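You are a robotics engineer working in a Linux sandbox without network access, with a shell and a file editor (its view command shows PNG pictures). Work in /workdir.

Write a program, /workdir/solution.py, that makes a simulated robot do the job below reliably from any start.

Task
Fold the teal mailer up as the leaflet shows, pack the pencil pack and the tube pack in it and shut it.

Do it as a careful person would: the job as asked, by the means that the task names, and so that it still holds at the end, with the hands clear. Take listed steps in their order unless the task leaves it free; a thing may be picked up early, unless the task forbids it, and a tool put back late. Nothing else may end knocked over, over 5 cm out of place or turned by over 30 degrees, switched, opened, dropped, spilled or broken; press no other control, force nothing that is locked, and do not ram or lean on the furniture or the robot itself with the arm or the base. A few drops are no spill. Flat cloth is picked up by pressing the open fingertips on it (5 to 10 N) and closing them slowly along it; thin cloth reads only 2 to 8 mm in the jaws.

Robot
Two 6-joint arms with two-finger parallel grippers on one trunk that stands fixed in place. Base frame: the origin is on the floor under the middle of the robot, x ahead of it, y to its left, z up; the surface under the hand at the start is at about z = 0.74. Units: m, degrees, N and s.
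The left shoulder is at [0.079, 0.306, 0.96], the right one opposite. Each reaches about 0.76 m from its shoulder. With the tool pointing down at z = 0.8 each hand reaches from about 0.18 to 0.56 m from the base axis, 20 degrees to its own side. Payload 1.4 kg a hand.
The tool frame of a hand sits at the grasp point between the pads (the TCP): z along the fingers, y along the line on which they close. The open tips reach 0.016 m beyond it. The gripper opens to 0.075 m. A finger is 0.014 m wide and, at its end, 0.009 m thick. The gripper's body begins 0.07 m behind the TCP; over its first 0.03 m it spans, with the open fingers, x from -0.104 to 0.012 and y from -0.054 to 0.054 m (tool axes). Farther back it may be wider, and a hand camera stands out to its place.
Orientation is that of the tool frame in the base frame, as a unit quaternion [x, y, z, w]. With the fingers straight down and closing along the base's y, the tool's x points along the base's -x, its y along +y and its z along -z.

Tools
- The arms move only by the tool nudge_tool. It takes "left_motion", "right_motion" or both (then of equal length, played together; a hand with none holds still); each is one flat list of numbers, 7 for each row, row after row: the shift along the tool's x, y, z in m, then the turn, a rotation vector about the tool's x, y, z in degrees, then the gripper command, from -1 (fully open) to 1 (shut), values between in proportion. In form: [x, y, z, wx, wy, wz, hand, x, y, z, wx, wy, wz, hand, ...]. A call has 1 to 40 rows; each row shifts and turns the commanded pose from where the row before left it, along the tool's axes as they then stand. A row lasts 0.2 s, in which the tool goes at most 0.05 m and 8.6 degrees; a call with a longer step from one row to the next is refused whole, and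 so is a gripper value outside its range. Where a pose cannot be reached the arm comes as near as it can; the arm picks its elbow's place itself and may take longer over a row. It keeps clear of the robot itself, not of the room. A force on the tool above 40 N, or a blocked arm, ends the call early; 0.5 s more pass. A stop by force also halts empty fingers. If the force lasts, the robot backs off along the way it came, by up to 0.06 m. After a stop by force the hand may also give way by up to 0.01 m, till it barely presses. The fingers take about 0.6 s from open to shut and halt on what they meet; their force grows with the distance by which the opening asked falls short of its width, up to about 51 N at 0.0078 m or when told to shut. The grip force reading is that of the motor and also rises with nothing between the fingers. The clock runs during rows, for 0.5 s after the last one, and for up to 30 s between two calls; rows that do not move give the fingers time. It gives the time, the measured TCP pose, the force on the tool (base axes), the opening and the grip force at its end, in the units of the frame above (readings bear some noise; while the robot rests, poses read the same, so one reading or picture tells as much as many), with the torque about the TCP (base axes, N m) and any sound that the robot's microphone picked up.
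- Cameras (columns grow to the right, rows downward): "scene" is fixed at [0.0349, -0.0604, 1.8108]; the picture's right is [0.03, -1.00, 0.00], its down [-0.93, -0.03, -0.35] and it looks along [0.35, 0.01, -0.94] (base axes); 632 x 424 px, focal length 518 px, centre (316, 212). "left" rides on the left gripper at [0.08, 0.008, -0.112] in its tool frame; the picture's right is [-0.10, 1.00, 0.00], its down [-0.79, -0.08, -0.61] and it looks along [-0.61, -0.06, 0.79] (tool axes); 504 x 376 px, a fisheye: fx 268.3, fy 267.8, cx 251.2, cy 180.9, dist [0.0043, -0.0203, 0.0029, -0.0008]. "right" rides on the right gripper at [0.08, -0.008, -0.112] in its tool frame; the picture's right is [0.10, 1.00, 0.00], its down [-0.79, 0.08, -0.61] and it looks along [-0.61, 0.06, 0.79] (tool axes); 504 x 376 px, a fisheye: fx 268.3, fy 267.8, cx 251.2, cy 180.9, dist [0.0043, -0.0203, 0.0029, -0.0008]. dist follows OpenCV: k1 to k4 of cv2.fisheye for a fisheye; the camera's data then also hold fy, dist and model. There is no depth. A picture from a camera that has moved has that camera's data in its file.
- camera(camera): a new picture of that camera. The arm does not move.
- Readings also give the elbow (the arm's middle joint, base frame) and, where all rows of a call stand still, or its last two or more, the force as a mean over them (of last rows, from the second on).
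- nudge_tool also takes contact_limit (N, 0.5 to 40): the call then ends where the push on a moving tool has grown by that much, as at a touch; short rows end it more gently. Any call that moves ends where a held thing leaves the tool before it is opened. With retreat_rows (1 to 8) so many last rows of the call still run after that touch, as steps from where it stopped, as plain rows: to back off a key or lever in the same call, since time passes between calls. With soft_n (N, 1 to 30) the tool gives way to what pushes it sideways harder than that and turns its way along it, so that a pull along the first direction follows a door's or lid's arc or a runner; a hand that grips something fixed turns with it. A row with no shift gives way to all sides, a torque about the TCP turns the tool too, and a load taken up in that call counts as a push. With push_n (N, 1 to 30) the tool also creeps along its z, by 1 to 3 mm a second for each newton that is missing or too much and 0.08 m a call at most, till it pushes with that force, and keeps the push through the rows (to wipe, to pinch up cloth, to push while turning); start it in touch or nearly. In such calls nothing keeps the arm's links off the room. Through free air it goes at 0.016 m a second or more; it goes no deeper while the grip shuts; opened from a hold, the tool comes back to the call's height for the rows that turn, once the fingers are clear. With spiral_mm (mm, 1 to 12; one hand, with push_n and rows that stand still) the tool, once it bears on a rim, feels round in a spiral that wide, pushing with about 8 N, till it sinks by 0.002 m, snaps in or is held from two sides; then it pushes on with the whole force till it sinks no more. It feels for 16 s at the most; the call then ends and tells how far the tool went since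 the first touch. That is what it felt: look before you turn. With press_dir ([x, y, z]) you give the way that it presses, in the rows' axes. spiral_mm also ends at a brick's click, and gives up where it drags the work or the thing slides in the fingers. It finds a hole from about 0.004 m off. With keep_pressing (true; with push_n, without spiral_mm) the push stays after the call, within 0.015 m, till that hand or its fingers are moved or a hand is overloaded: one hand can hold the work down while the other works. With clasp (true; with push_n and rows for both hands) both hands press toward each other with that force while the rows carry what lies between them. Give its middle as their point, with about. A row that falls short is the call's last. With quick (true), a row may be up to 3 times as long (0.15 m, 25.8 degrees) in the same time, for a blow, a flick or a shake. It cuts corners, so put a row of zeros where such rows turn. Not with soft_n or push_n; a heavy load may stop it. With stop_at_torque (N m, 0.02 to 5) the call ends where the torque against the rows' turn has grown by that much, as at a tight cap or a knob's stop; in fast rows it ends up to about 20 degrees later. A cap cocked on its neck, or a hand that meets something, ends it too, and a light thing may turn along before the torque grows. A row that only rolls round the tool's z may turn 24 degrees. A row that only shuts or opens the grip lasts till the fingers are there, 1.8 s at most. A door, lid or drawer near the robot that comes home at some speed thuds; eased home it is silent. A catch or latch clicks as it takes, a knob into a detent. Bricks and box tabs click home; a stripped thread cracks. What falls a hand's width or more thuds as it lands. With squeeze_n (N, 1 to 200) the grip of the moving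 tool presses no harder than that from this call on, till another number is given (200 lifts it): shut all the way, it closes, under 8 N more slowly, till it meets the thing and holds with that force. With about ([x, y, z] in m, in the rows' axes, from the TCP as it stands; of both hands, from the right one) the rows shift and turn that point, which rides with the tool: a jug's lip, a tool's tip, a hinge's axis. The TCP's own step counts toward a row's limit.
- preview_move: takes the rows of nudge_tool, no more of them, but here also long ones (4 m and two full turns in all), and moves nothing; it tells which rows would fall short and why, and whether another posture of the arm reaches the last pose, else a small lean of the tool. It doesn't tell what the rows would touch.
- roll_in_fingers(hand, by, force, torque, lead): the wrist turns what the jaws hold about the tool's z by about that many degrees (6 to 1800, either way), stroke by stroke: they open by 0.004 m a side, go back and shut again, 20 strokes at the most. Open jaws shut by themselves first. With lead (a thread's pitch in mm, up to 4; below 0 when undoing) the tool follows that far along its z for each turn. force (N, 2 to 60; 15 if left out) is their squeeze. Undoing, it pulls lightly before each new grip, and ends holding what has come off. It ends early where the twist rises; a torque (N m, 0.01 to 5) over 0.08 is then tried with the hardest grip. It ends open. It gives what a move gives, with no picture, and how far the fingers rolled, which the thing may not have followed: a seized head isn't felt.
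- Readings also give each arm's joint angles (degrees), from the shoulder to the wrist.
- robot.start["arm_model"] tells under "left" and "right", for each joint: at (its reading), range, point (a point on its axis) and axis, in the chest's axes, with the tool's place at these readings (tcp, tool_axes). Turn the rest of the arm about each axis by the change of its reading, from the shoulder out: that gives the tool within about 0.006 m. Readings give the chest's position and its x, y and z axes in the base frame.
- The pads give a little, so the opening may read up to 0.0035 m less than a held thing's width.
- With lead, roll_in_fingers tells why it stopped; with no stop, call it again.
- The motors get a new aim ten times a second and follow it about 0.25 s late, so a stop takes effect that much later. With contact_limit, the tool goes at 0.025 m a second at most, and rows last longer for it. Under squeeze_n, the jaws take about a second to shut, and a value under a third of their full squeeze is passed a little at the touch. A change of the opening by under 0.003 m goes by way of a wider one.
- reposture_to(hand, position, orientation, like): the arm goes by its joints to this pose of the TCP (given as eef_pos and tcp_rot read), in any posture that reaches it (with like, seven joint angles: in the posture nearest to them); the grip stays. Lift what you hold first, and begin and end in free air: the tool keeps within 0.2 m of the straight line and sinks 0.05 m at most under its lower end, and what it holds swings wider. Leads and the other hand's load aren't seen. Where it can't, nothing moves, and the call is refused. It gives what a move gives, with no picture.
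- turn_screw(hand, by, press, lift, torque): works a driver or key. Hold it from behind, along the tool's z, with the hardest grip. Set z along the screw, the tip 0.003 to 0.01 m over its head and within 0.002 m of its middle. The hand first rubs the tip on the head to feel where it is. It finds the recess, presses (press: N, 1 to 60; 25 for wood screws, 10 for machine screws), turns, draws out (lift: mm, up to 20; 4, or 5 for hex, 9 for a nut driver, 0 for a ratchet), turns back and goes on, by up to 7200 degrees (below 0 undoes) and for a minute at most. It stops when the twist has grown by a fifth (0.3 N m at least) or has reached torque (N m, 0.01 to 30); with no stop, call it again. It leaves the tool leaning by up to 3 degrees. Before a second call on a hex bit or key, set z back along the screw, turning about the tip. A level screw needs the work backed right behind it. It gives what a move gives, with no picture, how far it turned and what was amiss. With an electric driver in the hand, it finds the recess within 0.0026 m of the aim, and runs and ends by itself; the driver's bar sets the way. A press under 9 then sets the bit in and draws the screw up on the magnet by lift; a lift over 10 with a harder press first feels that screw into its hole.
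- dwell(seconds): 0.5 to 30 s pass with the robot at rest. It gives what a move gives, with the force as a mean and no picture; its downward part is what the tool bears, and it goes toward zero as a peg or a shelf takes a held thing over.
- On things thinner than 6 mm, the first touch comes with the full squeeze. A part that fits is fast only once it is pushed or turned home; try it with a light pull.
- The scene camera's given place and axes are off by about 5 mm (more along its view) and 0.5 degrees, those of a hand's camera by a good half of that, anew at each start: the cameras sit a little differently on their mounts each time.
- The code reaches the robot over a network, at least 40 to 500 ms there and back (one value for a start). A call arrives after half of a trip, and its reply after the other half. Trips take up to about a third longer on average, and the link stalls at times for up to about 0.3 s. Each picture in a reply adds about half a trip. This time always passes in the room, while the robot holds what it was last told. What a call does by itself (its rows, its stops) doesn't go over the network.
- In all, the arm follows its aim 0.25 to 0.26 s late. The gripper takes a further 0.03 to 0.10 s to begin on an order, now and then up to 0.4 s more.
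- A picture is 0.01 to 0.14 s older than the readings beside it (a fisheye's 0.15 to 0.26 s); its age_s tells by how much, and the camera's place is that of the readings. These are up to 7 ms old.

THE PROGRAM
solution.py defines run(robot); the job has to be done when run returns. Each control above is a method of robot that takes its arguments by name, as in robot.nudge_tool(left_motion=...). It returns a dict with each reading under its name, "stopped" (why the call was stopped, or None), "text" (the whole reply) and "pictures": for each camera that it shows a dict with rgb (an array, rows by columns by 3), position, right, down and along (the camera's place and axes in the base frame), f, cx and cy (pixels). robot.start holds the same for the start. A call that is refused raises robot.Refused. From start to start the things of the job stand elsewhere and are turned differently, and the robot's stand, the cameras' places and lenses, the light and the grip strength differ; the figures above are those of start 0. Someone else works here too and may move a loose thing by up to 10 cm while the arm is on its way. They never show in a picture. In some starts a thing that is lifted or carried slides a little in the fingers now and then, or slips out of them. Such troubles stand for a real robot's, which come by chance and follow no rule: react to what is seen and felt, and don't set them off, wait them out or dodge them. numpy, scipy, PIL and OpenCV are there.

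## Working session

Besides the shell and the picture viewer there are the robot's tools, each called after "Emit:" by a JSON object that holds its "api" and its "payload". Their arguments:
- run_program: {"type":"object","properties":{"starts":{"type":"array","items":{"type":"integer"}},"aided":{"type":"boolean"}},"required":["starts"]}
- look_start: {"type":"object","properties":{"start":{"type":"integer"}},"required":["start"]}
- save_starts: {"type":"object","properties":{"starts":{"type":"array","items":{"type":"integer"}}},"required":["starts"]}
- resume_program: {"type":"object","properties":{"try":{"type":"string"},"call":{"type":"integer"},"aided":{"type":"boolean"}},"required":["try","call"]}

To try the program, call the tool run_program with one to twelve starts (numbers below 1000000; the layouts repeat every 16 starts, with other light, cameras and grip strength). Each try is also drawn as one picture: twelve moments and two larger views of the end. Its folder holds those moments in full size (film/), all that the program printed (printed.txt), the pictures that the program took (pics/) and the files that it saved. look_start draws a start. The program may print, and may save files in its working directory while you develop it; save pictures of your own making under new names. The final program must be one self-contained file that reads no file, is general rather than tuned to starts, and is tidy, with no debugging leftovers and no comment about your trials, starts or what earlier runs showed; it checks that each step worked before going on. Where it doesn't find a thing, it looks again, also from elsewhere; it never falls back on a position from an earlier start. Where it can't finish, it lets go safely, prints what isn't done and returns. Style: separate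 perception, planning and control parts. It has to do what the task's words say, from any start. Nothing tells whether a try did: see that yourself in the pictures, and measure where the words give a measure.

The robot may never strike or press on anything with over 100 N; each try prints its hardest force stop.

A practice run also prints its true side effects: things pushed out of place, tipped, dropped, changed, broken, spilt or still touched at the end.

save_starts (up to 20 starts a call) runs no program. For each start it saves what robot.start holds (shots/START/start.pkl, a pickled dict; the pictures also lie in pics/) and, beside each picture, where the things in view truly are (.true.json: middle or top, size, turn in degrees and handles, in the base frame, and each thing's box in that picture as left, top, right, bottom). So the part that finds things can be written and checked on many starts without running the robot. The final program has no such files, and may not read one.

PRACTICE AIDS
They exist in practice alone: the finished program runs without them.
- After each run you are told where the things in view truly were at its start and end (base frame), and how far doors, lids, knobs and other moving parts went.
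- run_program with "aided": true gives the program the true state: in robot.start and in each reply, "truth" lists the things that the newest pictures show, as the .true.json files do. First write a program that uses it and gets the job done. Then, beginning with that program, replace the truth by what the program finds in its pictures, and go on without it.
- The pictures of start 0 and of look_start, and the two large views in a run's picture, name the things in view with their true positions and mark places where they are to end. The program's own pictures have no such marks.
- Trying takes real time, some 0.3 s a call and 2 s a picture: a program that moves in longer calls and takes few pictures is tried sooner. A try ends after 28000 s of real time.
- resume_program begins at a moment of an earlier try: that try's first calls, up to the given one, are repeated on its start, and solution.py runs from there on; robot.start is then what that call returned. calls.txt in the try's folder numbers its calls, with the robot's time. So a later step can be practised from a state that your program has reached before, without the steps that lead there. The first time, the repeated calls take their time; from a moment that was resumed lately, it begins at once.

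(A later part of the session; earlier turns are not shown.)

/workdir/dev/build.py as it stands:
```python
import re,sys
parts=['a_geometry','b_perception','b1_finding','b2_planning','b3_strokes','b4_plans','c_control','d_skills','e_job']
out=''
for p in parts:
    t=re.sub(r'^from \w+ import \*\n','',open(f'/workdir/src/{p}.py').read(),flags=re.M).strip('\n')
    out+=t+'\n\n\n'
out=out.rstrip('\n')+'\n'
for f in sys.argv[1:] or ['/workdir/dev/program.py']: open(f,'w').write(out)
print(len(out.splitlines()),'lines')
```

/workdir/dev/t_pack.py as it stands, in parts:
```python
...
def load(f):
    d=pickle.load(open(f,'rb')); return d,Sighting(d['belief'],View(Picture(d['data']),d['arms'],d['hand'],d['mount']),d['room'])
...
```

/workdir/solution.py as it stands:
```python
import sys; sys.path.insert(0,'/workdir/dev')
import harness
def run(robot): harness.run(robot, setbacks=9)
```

```bash
cd /workdir && cat src/b_perception.py
```

```text
from a_geometry import *
# ======================================================================================
# Perception
# ======================================================================================

TEAL = 0.3


class Picture:
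    """A picture with its camera model and the colour channels that the fits use."""

    def __init__(self, data):
        self.rgb = np.asarray(data["rgb"])
        left, _, right = np.linalg.svd(np.column_stack([data["right"], data["down"], data["along"]]))
        self.given = pose(data["position"], left @ right)
        self.focal = np.array([data["f"], data.get("fy", data["f"])], float)
        self.centre = np.array([data["cx"], data["cy"]], float)
        self.dist = np.array(data["dist"]) if data.get("model") == "fisheye" else None
        colour = cv2.GaussianBlur(self.rgb.astype(np.float32), (0, 0), 0.6)
        self.grey = colour.mean(2)
        self.shade = np.log(self.grey + 12)
        cyan = (colour[..., 1] + colour[..., 2]) / 2
        self.chroma = cyan - colour[..., 0]
        self.teal = self.chroma / (cyan + 12)

    def _stretch(self, t):
        k, t2 = self.dist, t * t
        return 1 + t2 * (k[0] + t2 * (k[1] + t2 * (k[2] + t2 * k[3])))

    def project(self, T, points):
        X = (np.asarray(points, float) - T[:3, 3]) @ T[:3, :3]
        if self.dist is None:
            return X[..., :2] / np.maximum(X[..., 2:], 1e-3) * self.focal + self.centre
        r = np.linalg.norm(X[..., :2], axis=-1, keepdims=True) + 1e-12
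        t = np.minimum(np.arctan2(r, X[..., 2:]), 1.7)
        return X[..., :2] / r * t * self._stretch(t) * self.focal + self.centre

    def rays(self, T, pixels):
        m = (np.asarray(pixels, float) - self.centre) / self.focal
        if self.dist is None:
            return unit(np.concatenate([m, np.ones(m.shape[:-1] + (1,))], -1)) @ T[:3, :3].T
        t = d = np.linalg.norm(m, axis=-1, keepdims=True) + 1e-12
        for _ in range(8):
            t = d / self._stretch(t)
        return np.concatenate([m / d * np.sin(t), np.cos(t)], -1) @ T[:3, :3].T

    def on_level(self, T, pixels, height):
        rays = self.rays(T, pixels)
        return T[:3, 3] + rays * (height - T[2, 3]) / np.minimum(rays[..., 2:], -1e-3)

    def grid(self, step):
        return np.dstack(np.indices(self.grey.shape)[::-1])[step // 2::step, step // 2::step]

    @staticmethod
    def read(channel, pixels, outside=0.0):
        return map_coordinates(channel, [pixels[..., 1], pixels[..., 0]], order=1, cval=outside)


def nominal_mount(hand):
    s = SIDE[hand]
    return pose([0.0803, s * 0.0078, -0.1116],
                frame([-0.6091, -s * 0.0598, 0.7908], np.array([-s * 0.0977, 0.9952, 0])))


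def find_mount(picture, hand):
    """Where the camera sits on its gripper, from the outline of the open fingers."""
    outlines = (([[5, 3.33, 18.57], [5, 8.37, -9.78], [5, 27.06, -55]], (8, 8), 1),
                ([[-2.85, 0, 18.57], [-40.74, 2.28, -20], [-60.83, 4.41, -40]], (8, 4), -1),
                ([[4, 0, 18.57], [4, 3.33, 18.57]], (2,), 1))
    points, tangents = [], []
    for s in (1, -1):
        for corners, counts, sense in outlines:
            corners = np.array(corners, float)
            for a, b, count in zip(corners[:-1], corners[1:], counts):
                for t in np.arange(1, count + 1) / (count + 1):
                    points.append((a + (b - a) * t + [0, 37.5, 0]) * [MM, s * MM, MM])
                    tangents.append(unit((b - a) * sense * s * [1, s, 1]))
    points, tangents = np.array(points), np.array(tangents)
    scale = np.array([3 * MM] * 3 + [np.radians(0.25)] * 3)
    nominal, x = nominal_mount(hand), np.zeros(6)
    for reach in (14, 10, 6, 3, 3):
        T = nudged(nominal, x * scale)
        pixels = picture.project(T, points)
        normals = unit((picture.project(T, points + tangents * MM) - pixels)[:, ::-1] * [1, -1])
        t = np.arange(-reach - 1, reach + 1.01, 0.25)
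        profile = picture.read(picture.grey, pixels[:, None] + t[:, None] * normals[:, None])
        rise = profile[:, 8:] - profile[:, :-8]
        best, top = rise.argmax(1), rise.max(1)
        good = (top > 25) & (best > 0) & (best < rise.shape[1] - 1)
        weight = np.maximum(rise - 0.6 * top[:, None], 0) * (abs(np.arange(rise.shape[1]) - best[:, None]) < 8)
        found = pixels + normals * ((weight @ t[4:-4]) / (weight.sum(1) + 1e-9))[:, None]

        def misfit(y):
            gaps = ((picture.project(nudged(nominal, y * scale), points) - found) * normals).sum(1)
            return np.concatenate([gaps * good / 0.3, y])

        x = least_squares(misfit, x, loss="soft_l1", f_scale=2).x
    return nudged(nominal, x * scale)


def gripper_solids(opening):
    """Convex pieces of a gripper in its tool frame, each as its corner points."""
    finger = np.array([[6, 0, 19], [6, 4, 19], [-5, 0, 19], [-5, 4, 19], [6, 28, -57], [6, 0, -57], [0, 28, -72],
                       [0, 0, -72], [-42, 0, -20], [-42, 10, -20], [-100, 0, -52], [-100, 22, -57]]) * MM
    body = np.array([[x, y, z] for x in (-104, 8) for y in (-52, 52) for z in (-70, -100)]) * MM
    return [(finger + [0, opening / 2, 0]) * [1, s, 1] for s in (1, -1)] + [body]


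def robot_mask(picture, camera, arms, own=None):
    """True where the picture is clear of the robot. arms: hand -> (joint angles, tool pose, opening)."""
    hidden = np.zeros(picture.grey.shape, np.uint8)
    for hand, (q, tool, opening) in arms.items():
        drawn = np.zeros_like(hidden)
        for solid in gripper_solids(opening):
            corners = apply(tool, solid)
            filled = np.concatenate([corners, ((corners[:, None] + corners) / 2).reshape(-1, 3)])
            filled = filled[(filled - camera[:3, 3]) @ camera[:3, 2] > -0.01]
            if len(filled) > 2:
                cv2.fillConvexPoly(drawn, cv2.convexHull(np.round(picture.project(camera, filled)).astype(np.int32)), 1)
        joints = KINEMATICS[hand].chain(q)[1]
        rods = [(joints[5], apply(tool, [-0.044, 0, -0.1]), 0.045), (joints[3], joints[5], 0.05)]
        if hand != own:
            rods += [(joints[1], joints[2], 0.05), (joints[2], joints[3], 0.05),
                     (apply(tool, [0, 0, -0.11]), apply(tool, [0.085, 0, -0.118]), 0.025)]
        for a, b, radius in rods:
            for p in np.linspace(a, b, 10):
                away = p - camera[:3, 3]
                if away @ camera[:3, 2] > 0.02:
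                    size = picture.focal[0] * np.arcsin(min(radius / np.linalg.norm(away), 1.0))
                    cv2.circle(drawn, tuple(int(c) for c in picture.project(camera, p)), int(size), 1, -1)
        grow = 7 if hand == own or own is None else 21
        hidden |= cv2.dilate(drawn, np.ones((grow, grow), np.uint8))
    if picture.dist is not None:
        rows, columns = np.indices(hidden.shape)
        hidden[np.hypot(columns - picture.centre[0], rows - picture.centre[1]) > 268] = 1
    hidden[:3], hidden[-3:], hidden[:, :3], hidden[:, -3:] = 1, 1, 1, 1
    return hidden == 0


def _outline_samples():
    rows = []
    for k, panel in enumerate(PANELS):
        for side, (a, b) in enumerate(zip(panel.outline, np.roll(panel.outline, -1, 0))):
            count = max(1, int(np.linalg.norm(b - a) / (4 * MM)))
            for t in (np.arange(count) + 0.5) / count:
                p = a + (b - a) * t
                beyond = p + panel.normals[side] * MM
                joined = [j for j, other in enumerate(PANELS) if side in panel.creases and j != k
                          and (PARENT[j] == k or PARENT[k] == j) and other.contains(beyond)]
                if not (panel.name == "front" and abs(p[0]) < 12 * MM and p[1] < -0.1):
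                    rows.append((k, p, panel.along[side], panel.normals[side], joined[0] if joined else -1))
    return [np.array(column) for column in zip(*rows)]


EDGE_PANEL, EDGE_POINT, EDGE_ALONG, EDGE_NORMAL, EDGE_JOINED = _outline_samples()


RIMS = [np.vstack([np.linspace(a, b, int(np.linalg.norm(b - a) / 0.02) + 1, endpoint=False)
                   for a, b in zip(panel.outline, np.roll(panel.outline, -1, 0))]) for panel in PANELS]


def fill(shape, polygons):
    mask = np.zeros(shape, np.uint8)
    for polygon in polygons:
        cv2.fillPoly(mask, [np.round(np.clip(polygon, -2000, 2000) * 8).astype(np.int32)], 1, shift=3)
    return mask


def cast(poses, eye, rays):
    """For rays from the eye, the distance to each panel's near face (infinite where it is missed)."""
    depth = np.full((len(rays), len(PANELS)), np.inf)
    for k, (panel, T) in enumerate(zip(PANELS, poses)):
        origin, local = (eye - T[:3, 3]) @ T[:3, :3], rays @ T[:3, :3]
        t = (np.sign(origin[2]) * CARD / 2 - origin[2]) / (local[:, 2] + 1e-12)
        hit = (t > 0) & panel.contains(origin + t[:, None] * local)
        depth[hit, k] = t[hit]
    return depth


class Outline:
    """The borders of the mailer's teal faces that a camera should see."""

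    def __init__(self, picture, camera, poses, clear):
        eye = camera[:3, 3]
        facing = ((eye - poses[:, :3, 3]) * poses[:, :3, 2]).sum(1)
        R, sense = poses[EDGE_PANEL, :3, :3], np.sign(facing)[EDGE_PANEL]
        points = np.einsum("nij,nj->ni", R, EDGE_POINT + np.outer(sense, UP) * CARD / 2) + poses[EDGE_PANEL, :3, 3]
        pixels = picture.project(camera, points)
        outward = picture.project(camera, points + np.einsum("nij,nj->ni", R, EDGE_NORMAL) * MM) - pixels
        along = picture.project(camera, points + np.einsum("nij,nj->ni", R, EDGE_ALONG) * MM) - pixels
        normals = unit(along[:, ::-1] * [1, -1])
        spread = (outward * normals).sum(1)
        normals *= np.sign(spread)[:, None]
        rows = np.arange(len(points))
        inside = cast(poses, eye, picture.rays(camera, pixels - 2 * normals))
        beyond = cast(poses, eye, picture.rays(camera, pixels + 3 * normals))
        own = inside[rows, EDGE_PANEL]
        open_air = np.isinf(beyond.min(1))
        crease = EDGE_JOINED >= 0
        covered = beyond.min(1) < np.linalg.norm(points - eye, axis=1) - 6 * MM
        keep = np.isfinite(own) & (own <= inside.min(1) + 1e-4) & ~covered & (abs(spread) > 0.05)
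        keep &= open_air | ~crease & (beyond.min(1) > own + 8 * MM)
        free = clear.astype(np.float32)
        keep &= (picture.read(free, pixels - 2 * normals) > 0.99) & (picture.read(free, pixels + 2 * normals) > 0.99)
        self.panel, self.points, self.pixels = EDGE_PANEL[keep], points[keep], pixels[keep]
        self.normals, self.open_air, self.crease = normals[keep], open_air[keep], crease[keep]
        self.weight = np.minimum(np.linalg.norm(along[keep], axis=1), 1.0) * np.where(self.crease, 0.4, 1.0)
        moved = picture.project(camera, self.points[:, None] + np.eye(3) * 1e-5) - self.pixels[:, None]
        self.gain = np.einsum("nij,nj->ni", moved, self.normals) / 1e-5

    def response(self, picture, clear, reach):
        """How much each place on each border's normal looks like the end of a teal face."""
        t = np.arange(-reach - 3, reach + 3.01, 0.5)
        line = self.pixels[:, None] + t[:, None] * self.normals[:, None]
        teal, chroma, shade = (picture.read(c, line) for c in (picture.teal, picture.chroma, picture.shade))
        free = picture.read(clear.astype(np.float32), line)[:, 6:-6] > 0.99
        inner, outer = teal[:, 2:-10], np.minimum(teal[:, 8:-4], teal[:, 11:-1])
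        fall = (chroma[:, 4:-8] - chroma[:, 8:-4]) / (np.maximum(chroma[:, 2:-10], 0) + 8)
        ends = np.clip(fall, 0, 1) * np.clip((inner - outer) / 0.25, 0, 1)
        step = np.clip(abs(shade[:, 4:-8] - shade[:, 8:-4]) * 1.5, 0, 0.5) * ~self.open_air[:, None]
        strength = np.maximum(ends, step) * np.clip((np.minimum(inner, teal[:, :-12]) - 0.15) / 0.1, 0, 1)
        return t[6:-6], strength * free


class Belief:
    """Gaussian belief about the mailer's place and creases, and the errors of arms and scene camera."""

    PLACE, ANGLES, SCENE, SIZE = slice(0, 6), slice(6, 22), slice(34, 40), 46
    JOINTS = {"left": slice(22, 28), "right": slice(28, 34)}
    LOCAL = slice(40, 46)
    LOCAL_SPREAD = np.array([2.5 * MM] * 3 + [np.radians(0.5)] * 3)

    def __init__(self):
        self.x = np.zeros(self.SIZE)
        spread = np.zeros(self.SIZE)
        spread[self.PLACE] = [0.02, 0.02, 0.3 * MM, 0.002, 0.002, 0.1]
        spread[self.ANGLES] = np.radians(0.3)
        spread[22:34] = np.radians([1, 1.5, 1.5, 2, 1.5, 1.5] * 2)
        spread[self.SCENE] = [5 * MM, 5 * MM, 10 * MM] + [np.radians(0.5)] * 3
        spread[self.LOCAL] = self.LOCAL_SPREAD
        self.P = np.diag(spread ** 2)

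    def place(self, x=None):
        p = (self.x if x is None else x)[self.PLACE]
        return pose(p[:3] + [0, 0, TABLE], exp_rot([p[3], p[4], 0]) @ exp_rot([0, 0, p[5]]))

    def angle(self, name):
        return float(np.degrees(self.x[self.ANGLES][INDEX[name] - 1]))

    def points(self):
        return mailer_points(self.place(), self.x[self.ANGLES])

    def loosen(self, k, value, spread):
        self.x[k] = value
        self.P[k, :], self.P[:, k] = 0, 0
        self.P[k, k] = spread ** 2

    def expect_angle(self, name, degrees, spread):
        self.loosen(self.ANGLES.start + INDEX[name] - 1, np.radians(degrees), np.radians(spread))

    def expect_place(self, M, shift, degrees):
        values = (M[0, 3], M[1, 3], 0, 0, 0, np.radians(yaw_of(M)))
        for k, spread in enumerate((shift, shift, 0.3 * MM, 0.004, 0.004, np.radians(degrees))):
            self.loosen(k, values[k], spread)

    def disturb(self, shift, degrees):
        for k, spread in ((0, shift), (1, shift), (5, np.radians(degrees))):
            self.P[k, k] += spread ** 2

    def tool(self, hand, q, x=None):
        x = self.x if x is None else x
        return nudged(KINEMATICS[hand].forward(q + x[self.JOINTS[hand]]), x[self.LOCAL])


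class View:
    """A picture, the arms' joint angles and openings as it was taken, and the hand and mount of its camera."""

    def __init__(self, picture, arms, hand=None, mount=None):
        self.picture, self.arms, self.hand, self.mount = picture, arms, hand, mount


class Sighting:
    """One view, to be explained by a state near the belief."""

    def __init__(self, belief, view, room):
        self.belief = belief = copy.deepcopy(belief)
        self.picture, self.hand, self.mount = view.picture, view.hand, view.mount
        self.q = view.arms[self.hand][0] if self.hand else None
        for k, spread in zip(range(belief.LOCAL.start, belief.SIZE), belief.LOCAL_SPREAD):
            belief.loosen(k, 0.0, spread)
        arms = {h: (q + belief.x[belief.JOINTS[h]], belief.tool(h, q), opening)
                for h, (q, opening) in view.arms.items()}
        camera = self.camera(belief.x)
        self.free, self.room = robot_mask(self.picture, camera, arms, self.hand), room
        packs = [cv2.convexHull(self.picture.project(camera, corners).astype(np.float32))[:, 0]
                 for corners in room.solids(belief.place()) if ((corners - camera[:3, 3]) @ camera[:3, 2]).min() > 0]
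        self.clear = self.free & (cv2.dilate(fill(self.free.shape, packs), np.ones((11, 11))) == 0)
        table = room.open_table(self.picture.on_level(camera, self.picture.grid(4), TABLE), camera[:3, 3])
        self.table = cv2.resize(table.astype(np.uint8), self.clear.shape[::-1], interpolation=cv2.INTER_NEAREST) > 0

    def camera(self, x):
        if self.hand:
            return self.belief.tool(self.hand, self.q, x) @ self.mount
        return nudged(self.picture.given, x[Belief.SCENE])

    def outline(self, x):
        """The visible borders at state x, and how far each moves across itself per unit of the state."""
        b, camera = self.belief, self.camera(x)
        poses = panel_poses(b.place(x), x[b.ANGLES])
        o = Outline(self.picture, camera, poses, self.clear)

        def about(origin):
            return np.hstack([o.gain, np.cross(o.points - origin, o.gain)])

        J = np.zeros((len(o.points), b.SIZE))
        J[:, b.PLACE] = about(b.place(x)[:3, 3])
        for k, panel in enumerate(PANELS[1:], 1):
            moment = np.cross(o.points - apply(poses[k], panel.hinge), o.gain)
            J[:, b.ANGLES.start + k - 1] = moment @ (poses[k][:3, :3] @ panel.axis) * CARRIED[o.panel, k - 1]
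        if self.hand:
            J[:, b.LOCAL] = -about(b.tool(self.hand, self.q, x)[:3, 3])
            J[:, b.JOINTS[self.hand]] = J[:, b.LOCAL] @ KINEMATICS[self.hand].jacobian(self.q + x[b.JOINTS[self.hand]])
        else:
            J[:, b.SCENE] = -about(camera[:3, 3])
        return o, J

    def search(self, x, random, trials=150):
        """The best of many guesses, each built by trusting a few edges in turn."""
        o, J = self.outline(x)
        if len(J) < 10:
            return x
        P0 = self.belief.P
        reach = float(np.clip(np.ceil(2.5 * np.sqrt(((J @ P0) * J).sum(1).max())), 4, 70))
        t, strength = o.response(self.picture, self.clear, reach)
        crest = (strength >= np.roll(strength, 1, 1)) & (strength >= np.roll(strength, -1, 1))
        peaks = strength * crest * (strength > 0.2)
        wide = cv2.GaussianBlur(cv2.dilate(np.minimum(strength * 2, 1).astype(np.float32), np.ones((1, 3))), (9, 1), 2)
        rows, best, best_score = np.arange(len(J)), x, -np.inf
        information = np.linalg.inv(P0)
        for _ in range(trials):
            d, P = self.belief.x - x, P0.copy()
            for _ in range(14):
                variance = ((J @ P) * J).sum(1) + 1
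                i = random.choice(len(J), p=np.minimum(variance, 30) / np.minimum(variance, 30).sum())
                odds = peaks[i] * np.exp(-0.5 * (t - J[i] @ d) ** 2 / variance[i])
                if random.random() * (odds.sum() + 0.03) < odds.sum():
                    gain = P @ J[i] / variance[i]
                    d = d + gain * (random.choice(t, p=odds / odds.sum()) - J[i] @ d)
                    P -= np.outer(gain, gain) * variance[i]
            column = np.clip(np.round((J @ d - t[0]) * 2).astype(int), 0, len(t) - 1)
            off = x + d - self.belief.x
            score = wide[rows, column] @ o.weight - 0.5 * off @ information @ off
            if score > best_score:
                best, best_score = x + d, score
        return best

    def refine(self, x, widths=(4, 3, 2, 1.5, 1, 1)):
        """Pull the borders onto the nearest edges; gives the state, its covariance and each border's match."""
        information = np.linalg.inv(self.belief.P)
        for width in widths:
            o, J = self.outline(x)
            t, strength = o.response(self.picture, self.clear, 3 * width + 1)
            best = (strength * np.exp(-0.5 * (t / (1.5 * width)) ** 2)).argmax(1)
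            top = strength[np.arange(len(J)), best]
            near = np.maximum(strength - 0.6 * top[:, None], 0) * (abs(t - t[best][:, None]) <= 1.5)
            gap = near @ t / (near.sum(1) + 1e-9)
            found = np.clip(top * 4 - 0.4, 0, 1)
            d = np.zeros(len(x))
            for _ in range(3):
                match = found / (1 + ((gap - J @ d) / width) ** 2)
                w = match * o.weight / 1.5 ** 2
                A = information + J.T @ (J * w[:, None])
                d = np.linalg.solve(A, J.T @ (w * gap) + information @ (self.belief.x - x))
            x = x + d
        return x, np.linalg.inv(A), o, match

    def silhouette(self, x):
        """The areas (m2) where picture and state both show the mailer, and where only one of them does."""
        b, camera = self.belief, self.camera(x)
        poses = panel_poses(b.place(x), x[b.ANGLES])
        drawn = fill(self.clear.shape, [self.picture.project(camera, apply(T, rim)) for T, rim in zip(poses, RIMS)]) > 0
        teal = self.picture.teal > TEAL
        differ = (drawn & ~teal | teal & ~drawn & self.table) & self.clear
        differ = cv2.morphologyEx(differ.astype(np.uint8), cv2.MORPH_OPEN, np.ones((3, 3)))
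        pixel = (np.linalg.norm(camera[:3, 3] - b.place(x)[:3, 3]) / self.picture.focal[0]) ** 2
        return (drawn & teal & self.clear).sum() * pixel, differ.sum() * pixel

    def merit(self, x):
        """How well a state explains the picture's edges and its teal."""
        b, camera = self.belief, self.camera(x)
        o = Outline(self.picture, camera, panel_poses(b.place(x), x[b.ANGLES]), self.clear)
        t, strength = o.response(self.picture, self.clear, 5)
        found = (np.minimum(strength * 2.5, 1) * np.exp(-0.5 * (t / 3) ** 2)).max(1)
        return (found - 0.4) @ o.weight - self.silhouette(x)[1] / (40 * MM * MM)

    def scan(self, x, k):
        """The state with the one crease k turned to where it best explains the picture."""
        mean, spread = self.belief.x[k], np.sqrt(self.belief.P[k, k])
        low, high = np.clip(mean + np.array([-2.5, 2.5]) * spread, *PANELS[k - Belief.ANGLES.start + 1].span)
        options = np.tile(x, (int((high - low) / np.radians(5)) + 2, 1))
        options[:, k] = np.linspace(low, high, len(options))
        return max(options, key=lambda y: self.merit(y) - ((y[k] - mean) / spread) ** 2)

    def fit(self, random):
        """Explain the picture; creases that are hardly known are first tried all along their range."""
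        b = self.belief
        vague = [k for k in range(b.ANGLES.start, b.ANGLES.stop) if b.P[k, k] > np.radians(11) ** 2]
        guesses = [self.refine(self.search(b.x, random), (4, 3))[0] for _ in range(3)]
        x = max(guesses, key=self.merit)
        for k in vague + vague[:-1]:
            x = self.scan(x, k)
        guesses = [self.refine(x), self.refine(self.search(x, random, 60))]
        return Fit(self, *max(guesses, key=lambda guess: self.merit(guess[0])))


class Fit:
    """A state found in a picture, its covariance, and whether it can be trusted."""

    def __init__(self, sighting, x, P, outline, match):
        self.sighting, self.x, self.P = sighting, x, P
        shared, differing = sighting.silhouette(x)
        self.agreement = shared / (shared + differing + 1e-9)
        self.support = outline.weight @ (match > 0.4)
        self.share = self.support / (outline.weight.sum() + 1e-9)
        self.merit = sighting.merit(x)
        enough = 0.35 if self.agreement > 0.95 else 0.5
        self.sound = self.support > 25 and self.agreement > 0.75 and self.share > enough
        self.good = self.sound and self.share > 0.65 and self.agreement > 0.93
        shown, found = (np.bincount(outline.panel, outline.weight * outline.open_air * w, len(PANELS))
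                        for w in (1, match > 0.4))
        self.amiss = [panel.name for panel, a, b in zip(PANELS[1:], shown[1:], found[1:]) if a > 5 and b < 0.35 * a]
```

```bash
cd /workdir && ls dev; cat dev/mk.sh; cat dev/harness.py 2>/dev/null | head -150; grep -h "CHOOSE.*is_shut" runs/09*/log.txt runs/089*/log.txt | cut -c1-220 | head -120
```

```text
__pycache__
armfit.py
build.py
cam.py
clear.py
drift.py
drift2.py
ed.py
ends.py
feas.py
flatfit.py
flex.py
fronts.py
harness.py
jumps.py
keys.py
kin.py
kin0.py
lab.py
lid.py
lint.py
mk.sh
mont.py
mountfit.py
ops.py
ops2.py
ortho.py
p1.py
p2.py
pinchstat.py
probe_near.py
program.py
rig.py
rig2.py
rig3.py
rolls.py
seq.py
show.sh
t71.py
t_1013.py
t_awk.py
t_awk2.py
t_carry.py
t_find.py
t_fp.py
t_leaf.py
t_moved.py
t_pack.py
t_pinch.py
t_plan.py
t_reach.py
t_side.py
t_smoke.py
t_track.py
viz.py
wrap.py
x1.py
x2.py
#!/bin/bash
# usage: mk.sh "until=2, setbacks=0"
cd /workdir; python dev/build.py
cat > solution.py <<E2
import sys; sys.path.insert(0,'/workdir/dev')
import harness
def run(robot): harness.run(robot, $1)
E2
cd dev; python -c "import harness"
"""dev harness: logs truth against belief, saves views and states"""
import os
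for v in ('OMP_NUM_THREADS','OPENBLAS_NUM_THREADS'): os.environ[v]='1'
import sys,pickle,copyreg,time,traceback,inspect,os
sys.path.insert(0,'/workdir/dev')
import program as pg
from program import *
from PIL import Image
cv2.setNumThreads(1)
NAMES={'front wall':'front','back wall':'back','lid':'lid','tuck flap':'tuck'}
for a,t in (('right','+'),('left','-')):
    NAMES.update({f'{a} front ear':'front ear'+t,f'{a} back ear':'back ear'+t,f'{a} lid wing':'wing'+t,f'{a} outer wall':'outer'+t,f'{a} wall top':'top'+t,f'{a} inner wall':'inner'+t})
SHORT=lambda k:k.replace('front ear','fe').replace('back ear','be').replace('outer','out').replace('inner','in')
def get_pack(n): return next(p for p in PACKS if p.name==n)
copyreg.pickle(Pack,lambda p:(get_pack,(p.name,)))
f0=lambda v:'['+' '.join('%.0f'%x for x in v)+']'
def overlay(s,x,o=None,match=None,scale=1.25,text=''):
    if o is None: o,_=s.outline(x); match=np.ones(len(o.pixels))
    im=s.picture.rgb.copy(); edge=cv2.Canny(s.clear.astype(np.uint8)*255,50,100)>0; im[edge]=(90,90,255)
    im=cv2.resize(im,None,fx=scale,fy=scale,interpolation=cv2.INTER_CUBIC)
    for p,m,c in zip(o.pixels,match,o.crease):
        cv2.circle(im,tuple(int(round(a)) for a in (p+.5)*scale-.5),1,((255,255,0) if not c else (255,255,255)) if m>.4 else (255,0,0),-1)
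    cv2.putText(im,text,(4,14),0,.5,(255,255,0)); return im
def sheet(ims,cols,out):
    h=max(i.shape[0] for i in ims); w=max(i.shape[1] for i in ims); S=np.zeros((h*((len(ims)+cols-1)//cols),w*cols,3),np.uint8)
    for k,i in enumerate(ims): S[k//cols*h:k//cols*h+i.shape[0],k%cols*w:k%cols*w+i.shape[1]]=i
    Image.fromarray(S).save(out)
class Stop(BaseException): pass
SKIP={'need','_call','move_together','call','_take','go','view','look','learn','attempt','run','<lambda>','<listcomp>','<genexpr>','hooked'}
def where():
    f=sys._getframe(1); out=[]
    while f:
        if f.f_code.co_filename.endswith(('program.py','solution.py')) and f.f_code.co_name not in SKIP and f.f_code.co_qualname!='Rig.move': out.append((f.f_code.co_name,f.f_lineno-f.f_code.co_firstlineno))
        f=f.f_back
    return '<'.join('%s:%d'%o if k==0 else o[0] for k,o in enumerate(out[:2]))
class Spy:
    def __init__(s,r):
        s.r=r; s.start=r.start; s.n=0; s.ang={}; s.shown={}; s.M=None; s.tilt=0; s.things={}; s.last=r.start; s.Refused=r.Refused; s.rig=None
        s.file=open('log.txt','w',buffering=1); s.note(r.start); s.pics={}; s.pending=None; s.wall={}
    def say(s,*a): print(*a,file=s.file)
    def note(s,res):
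        s.fresh=set()
        for t in res.get('truth',[]):
            n=t['name'].replace('teal mailer ',''); s.things[n]=t
            if n in NAMES: s.ang[NAMES[n]]=t['now']; s.fresh.add(NAMES[n])
            if n=='teal mailer': s.M=table_pose(*t['centre'][:2],t['yaw']); s.tilt=t['tilt']
        if 'left_eef_pos' in res: s.last=res
    def packs(s):
        out=''
        for p in PACKS:
            t=s.things.get(p.name)
            if t and s.M is not None:
                c=np.array(t['centre']); l=apply(inverse(s.M),c)
                out+=' %s%s'%(p.name[:3],f0([*l*1e3,wrap(t['yaw']-yaw_of(s.M),180),t.get('tilt',0)])+'in' if np.hypot(*l[:2])<.09 else f0([*c*1e3,t['yaw'],t.get('tilt',0)]))
        return out
    def state(s,full=False):
        if s.M is None: return ''
        ang=' '.join('%s=%.0f%s'%(SHORT(k),v,'' if k in s.fresh else '*') for k,v in sorted(s.ang.items()) if (abs(v)>1.5 if full else abs(v-s.shown.get(k,0))>1.5))
        s.shown.update({k:v for k,v in s.ang.items() if abs(v-s.shown.get(k,0))>1.5})
        pk=s.packs(); new=full or pk!=s.shown.get('pk'); s.shown['pk']=pk
        return f0([*s.M[:2,3]*1e3,yaw_of(s.M)])+('' if not s.tilt else 'tilt%d'%s.tilt)+' '+ang+(pk if new else '')
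    def __getattr__(s,k):
        def call(**kw):
            w0=time.time()
            try: res=getattr(s.r,k)(**kw)
            except s.r.Refused as e: s.n+=1; s.say(s.n,where(),'REFUSED',e); raise
            s.n+=1; s.note(res); s.wall[k]=s.wall.get(k,0)+time.time()-w0
            extra={a:b for a,b in res.items() if b and not a.startswith(('left_','right_','chest','left joints','right joints')) and a not in('taken','time','text','pictures','truth') and not a.startswith(('stops so','head pan'))}
            if k=='camera': s.pics[kw['camera']]=(s.n,res['pictures'][kw['camera']])
            else: s.pending=(s.n,where(),[h for h in HANDS if h+'_motion' in kw],extra)
            return {a:b for a,b in res.items() if a!='truth'}
        return call
def hook(cls,name):
    def deco(fn):
        orig=getattr(cls,name)
        def hooked(*a,**k): return fn(orig,*a,**k)
        setattr(cls,name,hooked)
    return deco
@hook(Fit,'__init__')
def _(orig,f,s,x,P,o,m): orig(f,s,x,P,o,m); f.outline,f.match=o,m
def install(cfg,spy):
    @hook(Rig,'_take')
    def _(orig,rig,reply):
        want={h:a.way for h,a in rig.arms.items()}
        try: return orig(rig,reply)
        finally:
            n,w,hands,extra=spy.pending; M=rig.M; out=[]
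            for h,a in rig.arms.items():
                if h in hands or np.linalg.norm(want[h].force)>3:
                    p=want[h].point; now=apply(inverse(M)@a.pose,p); wish=apply(inverse(M)@want[h].T,p)
                    out.append('|%s%s e%s r%s F%s w%.1f g%.0f'%(h[0].upper(),f0(now*1e3),f0((now-wish)*1e3),f0(np.degrees(M[:3,:3].T@log_rot(a.pose[:3,:3]@want[h].T[:3,:3].T))),f0(M[:3,:3].T@a.force),a.width*1e3,reply[h+'_gripper_force']))
            spy.say(n,w,'t%.0f/%.0f'%(reply['time'],time.time()-cfg['t0']),spy.state(),*out,extra or '')
    @hook(Rig,'view')
    def _(orig,rig,camera):
        v=orig(rig,camera); v.n,data=spy.pics[camera]; v.camera=camera
        os.makedirs('views',exist_ok=True)
        pickle.dump(dict(data=data,arms=v.arms,hand=v.hand,mount=v.mount,belief=rig.belief,room=rig.room,ang=dict(spy.ang),fresh=spy.fresh,M=spy.M,tilt=spy.tilt,things=dict(spy.things),where=where()),open('views/%03d.pkl'%v.n,'wb'))
        return v
    orig_track=pg.track
    def track(belief,view,*a):
        t0=time.process_time(); fit=orig_track(belief,view,*a); dt=time.process_time()-t0
        b=copy.deepcopy(belief); b.x,b.P=fit.x,fit.P; err=''
        if spy.M is not None:
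            D=inverse(spy.M)@b.place()
            err='dM'+f0([*D[:2,3]*1e3,yaw_of(D)])+' '+' '.join('%s %.0f/%.0f'%(SHORT(k),b.angle(k),v) for k,v in sorted(spy.ang.items()) if abs(b.angle(k)-v)>4 and (k in spy.fresh))
        spy.say('  ',view.n,'LOOK',view.camera,where(),'good' if fit.good else 'sound' if fit.sound else 'BAD','n%.0f s%.2f a%.2f'%(fit.support,fit.share,fit.agreement),'loc'+f0(fit.x[40:43]*1e3),err,fit.amiss or '','%.1fs'%dt)
        Image.fromarray(overlay(fit.sighting,fit.x,fit.outline,fit.match,1.25 if view.hand else 1,'%d %s'%(view.n,where()))).save('views/%03d.jpg'%view.n,quality=88)
        return fit
    pg.track=track
    @hook(Rig,'choose')
    def _(orig,rig,hand,*g):
        merits=[]; f=Sighting.fit
        def fit(s,r): x=f(s,r); merits.append(x); return x
        Sighting.fit=fit
        try: k=orig(rig,hand,*g); return k
        finally:
            Sighting.fit=f; best=max(merits,key=lambda x:x.merit); D=inverse(spy.M)@rig.M
            spy.say('  ',spy.n,'CHOOSE',hand,where(),[round(x.merit) for x in merits],'n%.0f s%.2f a%.2f'%(best.support,best.share,best.agreement),'dM'+f0([*D[:2,3]*1e3,yaw_of(D)]))
            Image.fromarray(overlay(best.sighting,best.x,best.outline,best.match,1.25,'%d %s'%(spy.n,where()))).save('views/%03d.jpg'%spy.n,quality=88)
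    orig_find=pg.find_pack
    def find_pack(sighting,pack,*a,**k):
        t0=time.process_time(); P,q=orig_find(sighting,pack,*a,**k); t=spy.things.get(pack.name)
        spy.say('  ',spy.n,'PACK',pack.name,sighting.hand,where(),'q%.2f'%q,f0([*P[:3,3]*1e3,yaw_of(P)]),'err'+f0([*(P[:2,3]-t['centre'][:2])*1e3,wrap(yaw_of(P)-t['yaw'],180)]) if t else '','%.1fs'%(time.process_time()-t0))
        return P,q
    pg.find_pack=find_pack
    @hook(Room,'chart')
    def _(orig,room,s): orig(room,s); spy.say('   ROOM edge %.3f foot %.3f'%(room.edge,room.foot),room.leaflet[:2,1].round(2))
    @hook(Porter,'plan')
    def _(orig,porter,M,goals):
        t0=time.process_time(); hop,goal=orig(porter,M,goals); d=lambda h:h and (h.name,h.hand,h.sense,h.along,h.pitch)
        spy.say('   HOP pinch',d(hop.pinch),'hold',d(hop.handle),hop.standing,hop.angle,'to',f0([*hop.path[-1][:2,3]*1e3,yaw_of(hop.path[-1])]),'goal',f0([*goal[:2,3]*1e3,yaw_of(goal)]),'margin %.0f'%hop.margin,'%.1fs'%(time.process_time()-t0))
        return hop,goal
    @hook(Setback,'__init__')
    def _(orig,e,*a):
        orig(e,*a); e.where=where()
    @hook(Job,'attempt')
    def _(orig,job,name,step):
        save(job,spy,'step%d.pkl'%job.done); line='STEP %d %s call %d t%.0f wall %.0f'%(job.done,name,spy.n,spy.last['time'],time.time()-cfg['t0'])
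        spy.say(line,spy.state(True)); cfg['trail'].append('%d@%d'%(job.done,spy.n))
        if job.done>=cfg.get('until',99): raise Stop()
        def watched():
            try: return step()
            except Exception as e:
                if not isinstance(e,Setback): e.where=traceback.format_exc()[-700:]
                spy.say('SETBACK',e.where,e); print('call',spy.n,e.where,spy.state(True)); cfg['setbacks']=cfg.get('setbacks',0)-1
                if cfg['setbacks']<0: print('SETBACK',e); raise Stop()
                raise
        return orig(job,name,watched)
    for cls,names in ((Flaps,'pinch tip_up clamp hop crease_front crease_back'),(Sides,'hold_front hold_wall pin turn_ears stand_back_wall roll_wall press_ridge'),(Packs,'take'),(Lid,'stand turn_wing lower press_down square')):
        for name in names.split():
   308 CHOOSE right is_shut:6<shut [14, 10, -57, -58, -94] n45 s0.86 a0.95 dM[6 -7 0]
   316 CHOOSE right is_shut:6<shut [15, 17, -47, -58, -85] n42 s0.81 a0.97 dM[4 -5 -1]
   339 CHOOSE right is_shut:6<shut [7, 7, -62, -60, -94] n41 s0.84 a0.92 dM[8 -1 -1]
   347 CHOOSE right is_shut:6<shut [12, 16, -57, -68, -101] n40 s0.87 a0.97 dM[7 1 -1]
   283 CHOOSE right is_shut:6<shut [6, -3, -77, -87, -112] n42 s0.92 a0.92 dM[9 -5 -1]
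   291 CHOOSE right is_shut:6<shut [9, 16, -55, -70, -99] n41 s0.84 a0.96 dM[7 -3 -2]
   305 CHOOSE right is_shut:6<shut [20, 17, -49, -49, -71] n48 s0.94 a0.97 dM[-1 3 1]
   313 CHOOSE right is_shut:6<shut [19, 20, -47, -46, -66] n43 s0.86 a0.98 dM[-2 5 0]
   333 CHOOSE right is_shut:6<shut [17, 17, -61, -84, -83] n43 s0.93 a0.97 dM[-5 -6 1]
   341 CHOOSE right is_shut:6<shut [19, 21, -44, -55, -86] n44 s0.88 a0.98 dM[-6 -4 1]
   302 CHOOSE right is_shut:6<shut [13, 17, -53, -65, -109] n44 s0.89 a0.96 dM[2 8 -1]
   310 CHOOSE right is_shut:6<shut [18, 20, -44, -62, -106] n43 s0.84 a0.97 dM[2 9 -1]
   304 CHOOSE right is_shut:6<shut [8, 11, -61, -72, -85] n35 s0.79 a0.96 dM[-3 8 0]
   312 CHOOSE right is_shut:6<shut [15, 17, -48, -57, -85] n39 s0.80 a0.96 dM[-3 8 -0]
   318 CHOOSE right is_shut:6<shut [3, 0, -64, -70, -105] n45 s0.84 a0.91 dM[-2 7 1]
   326 CHOOSE right is_shut:6<shut [2, -1, -78, -67, -87] n43 s0.91 a0.91 dM[-2 8 1]
   294 CHOOSE right is_shut:6<shut [12, 12, -61, -74, -77] n42 s0.92 a0.95 dM[4 5 -0]
   302 CHOOSE right is_shut:6<shut [12, 17, -51, -58, -95] n41 s0.82 a0.96 dM[3 5 -1]
   342 CHOOSE right is_shut:6<shut [14, 18, -53, -65, -84] n45 s0.88 a0.97 dM[-2 -4 0]
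   350 CHOOSE right is_shut:6<shut [12, 17, -50, -62, -78] n43 s0.86 a0.97 dM[-2 -5 0]
   281 CHOOSE right is_shut:6<shut [15, 17, -57, -75, -78] n41 s0.83 a0.97 dM[-3 8 1]
   289 CHOOSE right is_shut:6<shut [20, 21, -42, -47, -83] n41 s0.82 a0.98 dM[-3 9 0]
   294 CHOOSE right is_shut:6<shut [16, 12, -52, -64, -100] n45 s0.88 a0.95 dM[2 8 1]
   302 CHOOSE right is_shut:6<shut [15, 20, -46, -64, -90] n43 s0.85 a0.97 dM[-0 8 0]
   325 CHOOSE right is_shut:6<shut [-20, -16, -70, -91, -96] n36 s0.79 a0.84 dM[10 -2 -2]
   331 CHOOSE right is_shut:6<shut [-13, -7, -72, -90, -97] n40 s0.83 a0.89 dM[9 1 -2]
   337 CHOOSE right is_shut:6<shut [-13, -8, -71, -89, -96] n41 s0.86 a0.89 dM[9 2 -2]
   343 CHOOSE right is_shut:6<shut [-21, -15, -79, -99, -105] n38 s0.81 a0.87 dM[9 2 -2]
   349 CHOOSE right is_shut:6<shut [-13, -9, -70, -93, -99] n40 s0.84 a0.89 dM[9 1 -3]
   361 CHOOSE right is_shut:6<shut [-14, -7, -72, -94, -98] n39 s0.84 a0.89 dM[6 -3 -1]
   367 CHOOSE right is_shut:6<shut [-13, -6, -71, -98, -99] n45 s0.88 a0.89 dM[9 -0 -3]
   373 CHOOSE right is_shut:6<shut [-17, -11, -74, -91, -100] n41 s0.86 a0.87 dM[8 1 -3]
   379 CHOOSE right is_shut:6<shut [-19, -12, -76, -93, -102] n41 s0.85 a0.87 dM[8 1 -3]
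   385 CHOOSE right is_shut:6<shut [-21, -14, -78, -104, -110] n42 s0.84 a0.87 dM[7 1 -3]
   397 CHOOSE right is_shut:6<shut [-15, -9, -74, -97, -98] n40 s0.83 a0.88 dM[5 -1 -2]
   403 CHOOSE right is_shut:6<shut [-19, -12, -78, -101, -105] n41 s0.85 a0.88 dM[7 1 -2]
   409 CHOOSE right is_shut:6<shut [-21, -16, -79, -99, -105] n41 s0.83 a0.86 dM[8 1 -3]
   415 CHOOSE right is_shut:6<shut [-17, -14, -73, -93, -104] n42 s0.83 a0.87 dM[6 -1 -3]
   421 CHOOSE right is_shut:6<shut [-22, -19, -80, -101, -106] n43 s0.85 a0.86 dM[7 1 -3]
   436 CHOOSE right is_shut:6<shut [-12, -13, -78, -97, -100] n48 s0.86 a0.86 dM[6 0 -2]
   444 CHOOSE right is_shut:6<shut [-14, -14, -68, -91, -115] n38 s0.87 a0.86 dM[8 0 -2]
   298 CHOOSE right is_shut:6<shut [9, 7, -55, -55, -78] n40 s0.76 a0.92 dM[-1 -8 2]
   306 CHOOSE right is_shut:6<shut [13, 16, -51, -56, -83] n41 s0.82 a0.96 dM[-6 -5 1]
   271 CHOOSE right is_shut:6<shut [9, 5, -68, -65, -89] n44 s0.85 a0.92 dM[0 -9 1]
   279 CHOOSE right is_shut:6<shut [13, 16, -55, -60, -98] n44 s0.88 a0.96 dM[-3 -8 1]
   289 CHOOSE right is_shut:6<shut [7, 11, -53, -58, -90] n39 s0.80 a0.94 dM[6 -1 -1]
   297 CHOOSE right is_shut:6<shut [12, 13, -52, -55, -89] n42 s0.83 a0.95 dM[6 -1 -2]
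   327 CHOOSE right is_shut:6<shut [5, 8, -54, -73, -115] n42 s0.80 a0.93 dM[4 3 -1]
   335 CHOOSE right is_shut:6<shut [4, 5, -70, -74, -99] n39 s0.80 a0.92 dM[3 2 -1]
   332 CHOOSE right is_shut:6<shut [10, 11, -50, -60, -91] n38 s0.76 a0.94 dM[6 -5 -2]
   340 CHOOSE right is_shut:6<shut [9, 12, -58, -64, -90] n38 s0.77 a0.95 dM[6 -5 -2]
   329 CHOOSE right is_shut:6<shut [13, 15, -47, -63, -78] n44 s0.89 a0.95 dM[4 -9 -0]
   337 CHOOSE right is_shut:6<shut [14, 17, -48, -58, -92] n39 s0.85 a0.97 dM[3 -7 -1]
   330 CHOOSE right is_shut:6<shut [9, 1, -57, -63, -102] n45 s0.80 a0.92 dM[9 2 -1]
   338 CHOOSE right is_shut:6<shut [5, 11, -57, -61, -81] n43 s0.85 a0.94 dM[7 4 -1]
   283 CHOOSE right is_shut:6<shut [8, 12, -46, -60, -94] n36 s0.75 a0.95 dM[6 -3 -2]
   291 CHOOSE right is_shut:6<shut [15, 17, -53, -54, -84] n41 s0.81 a0.96 dM[6 -2 -2]
   291 CHOOSE right is_shut:6<shut [8, 12, -61, -72, -82] n36 s0.78 a0.95 dM[-2 7 0]
   299 CHOOSE right is_shut:6<shut [11, 15, -56, -60, -91] n41 s0.81 a0.96 dM[-3 7 1]
   282 CHOOSE right is_shut:6<shut [15, 6, -57, -58, -82] n46 s0.83 a0.96 dM[-2 -4 1]
   290 CHOOSE right is_shut:6<shut [15, 10, -63, -60, -87] n43 s0.92 a0.97 dM[-4 -1 1]
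   295 CHOOSE right is_shut:6<shut [8, 12, -60, -76, -80] n37 s0.79 a0.98 dM[-6 6 1]
   303 CHOOSE right is_shut:6<shut [16, 15, -53, -57, -87] n45 s0.93 a0.98 dM[-7 5 1]
   325 CHOOSE right is_shut:6<shut [8, 11, -50, -68, -124] n44 s0.79 a0.94 dM[1 10 0]
   333 CHOOSE right is_shut:6<shut [11, -3, -70, -77, -96] n47 s0.88 a0.94 dM[3 9 0]
   350 CHOOSE right is_shut:6<shut [15, 15, -65, -89, -84] n41 s0.84 a0.96 dM[-6 8 1]
   358 CHOOSE right is_shut:6<shut [12, 7, -63, -69, -95] n45 s0.91 a0.95 dM[-2 8 0]
   345 CHOOSE right is_shut:6<shut [14, 10, -58, -57, -77] n39 s0.90 a0.97 dM[-3 7 1]
   353 CHOOSE right is_shut:6<shut [15, 13, -53, -53, -66] n43 s0.91 a0.97 dM[-3 8 0]
   330 CHOOSE right is_shut:6<shut [11, 9, -62, -72, -92] n44 s0.87 a0.93 dM[-2 7 1]
   338 CHOOSE right is_shut:6<shut [7, 14, -61, -69, -99] n45 s0.90 a0.95 dM[-3 8 0]
   312 CHOOSE right is_shut:6<shut [-29, -28, -87, -106, -131] n46 s0.94 a0.82 dM[8 0 -2]
   320 CHOOSE right is_shut:6<shut [-23, -28, -88, -104, -122] n44 s0.95 a0.84 dM[8 -0 -2]
   278 CHOOSE right is_shut:6<shut [-11, -5, -73, -92, -116] n37 s0.72 a0.88 dM[-2 -7 1]
   286 CHOOSE right is_shut:6<shut [5, 4, -69, -75, -106] n42 s0.91 a0.92 dM[-4 -2 2]
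   292 CHOOSE right is_shut:6<shut [14, 15, -56, -67, -94] n43 s0.85 a0.95 dM[1 -7 1]
   300 CHOOSE right is_shut:6<shut [12, 13, -63, -65, -88] n41 s0.83 a0.95 dM[-1 -8 -0]
   313 CHOOSE right is_shut:6<shut [10, 16, -53, -68, -88] n43 s0.92 a0.95 dM[6 -4 -1]
   321 CHOOSE right is_shut:6<shut [13, 14, -62, -61, -79] n42 s0.86 a0.95 dM[5 -4 -1]
   348 CHOOSE right is_shut:6<shut [9, 13, -60, -75, -82] n39 s0.83 a0.95 dM[1 2 -0]
   356 CHOOSE right is_shut:6<shut [10, 10, -63, -60, -82] n40 s0.81 a0.94 dM[0 0 -1]
   310 CHOOSE right is_shut:6<shut [16, 19, -45, -57, -94] n48 s0.90 a0.97 dM[8 -6 -2]
   318 CHOOSE right is_shut:6<shut [17, 17, -54, -57, -83] n40 s0.80 a0.96 dM[6 -6 -2]
   328 CHOOSE right is_shut:6<shut [13, 11, -55, -71, -113] n45 s0.93 a0.95 dM[6 0 -0]
   336 CHOOSE right is_shut:6<shut [14, 18, -53, -68, -97] n44 s0.88 a0.97 dM[5 1 -2]
   273 CHOOSE right is_shut:6<shut [10, 9, -67, -84, -124] n42 s0.89 a0.94 dM[9 -4 -1]
   281 CHOOSE right is_shut:6<shut [15, 18, -53, -73, -116] n44 s0.86 a0.97 dM[6 -3 -2]
```

```bash
cd /workdir && cat > dev/t_shut.py <<'E'
import sys,glob,re,pickle,os
sys.path.insert(0,'/workdir/dev')
import harness
from harness import *
out=[]
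for log in sorted(glob.glob('/workdir/runs/0[789]*/log.txt')):
    for line in open(log):
        m=re.match(r'\s+(\d+) CHOOSE right is_shut',line)
        if m:
            f=os.path.dirname(log)+'/views/%03d.pkl'%int(m.group(1))
            if os.path.exists(f):
                try: d=pickle.load(open(f,'rb'))
                except Exception as e: continue
                out.append((f,d['ang'].get('lid'),d['ang'].get('tuck'),d['ang'].get('front'),d['ang'].get('back')))
print(len(out))
for o in out:
    if o[1]<88 or o[2]<80: print(o)
pickle.dump(out,open('/workdir/tmp/shutviews.pkl','wb'))
E
python dev/t_shut.py; grep -n "def beside_lid" -A12 src/*.py; grep -n "def lid_top" -A8 src/*.py; grep -n "def square_ways" -A12 src/*.py
```

```text
188
('/workdir/runs/082_start37/views/317.pkl', 25.9, 69.1, 90.7, 85.4)
('/workdir/runs/084_start51/views/354.pkl', 8.4, 49.0, 91.0, 91.3)
('/workdir/runs/085_start51/views/392.pkl', 8.8, 48.4, 90.8, 91.3)
('/workdir/runs/085_start57/views/339.pkl', 33.5, 49.6, 90.4, 91.0)
src/b3_strokes.py:316:def beside_lid(M):
src/b3_strokes.py-317-    """Open jaws beside the box, their camera low enough to see a gap under the lid."""
src/b3_strokes.py-318-    return at(M, (160, 0, 80), aim(28, 0, 0), 1, 75)
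src/b3_strokes.py-319-
src/b3_strokes.py-320-
src/b3_strokes.py-321-def square_ways(M, out, up=0, push=0):
src/b3_strokes.py-322-    """A shut fingertip before the front wall and one behind the back wall."""
src/b3_strokes.py-323-    return {HAND_AT[side]: at(M, (0, -side * (62 + out), 44 + up), aim(42, -2 - 6 * side, 0), side, 0,
src/b3_strokes.py-324-                              (0, side * push, 0)) for side in (1, -1)}
src/b3_strokes.py:312:def lid_top(M, v, w, press=0):
src/b3_strokes.py-313-    return at(M, (0, v, w), aim(30, -10, 0), 1, 0, (0, 0, -press))
src/b3_strokes.py-314-
src/b3_strokes.py-315-
src/b3_strokes.py-316-def beside_lid(M):
src/b3_strokes.py-317-    """Open jaws beside the box, their camera low enough to see a gap under the lid."""
src/b3_strokes.py-318-    return at(M, (160, 0, 80), aim(28, 0, 0), 1, 75)
src/b3_strokes.py-319-
src/b3_strokes.py-320-
src/b3_strokes.py:321:def square_ways(M, out, up=0, push=0):
src/b3_strokes.py-322-    """A shut fingertip before the front wall and one behind the back wall."""
src/b3_strokes.py-323-    return {HAND_AT[side]: at(M, (0, -side * (62 + out), 44 + up), aim(42, -2 - 6 * side, 0), side, 0,
src/b3_strokes.py-324-                              (0, side * push, 0)) for side in (1, -1)}
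```

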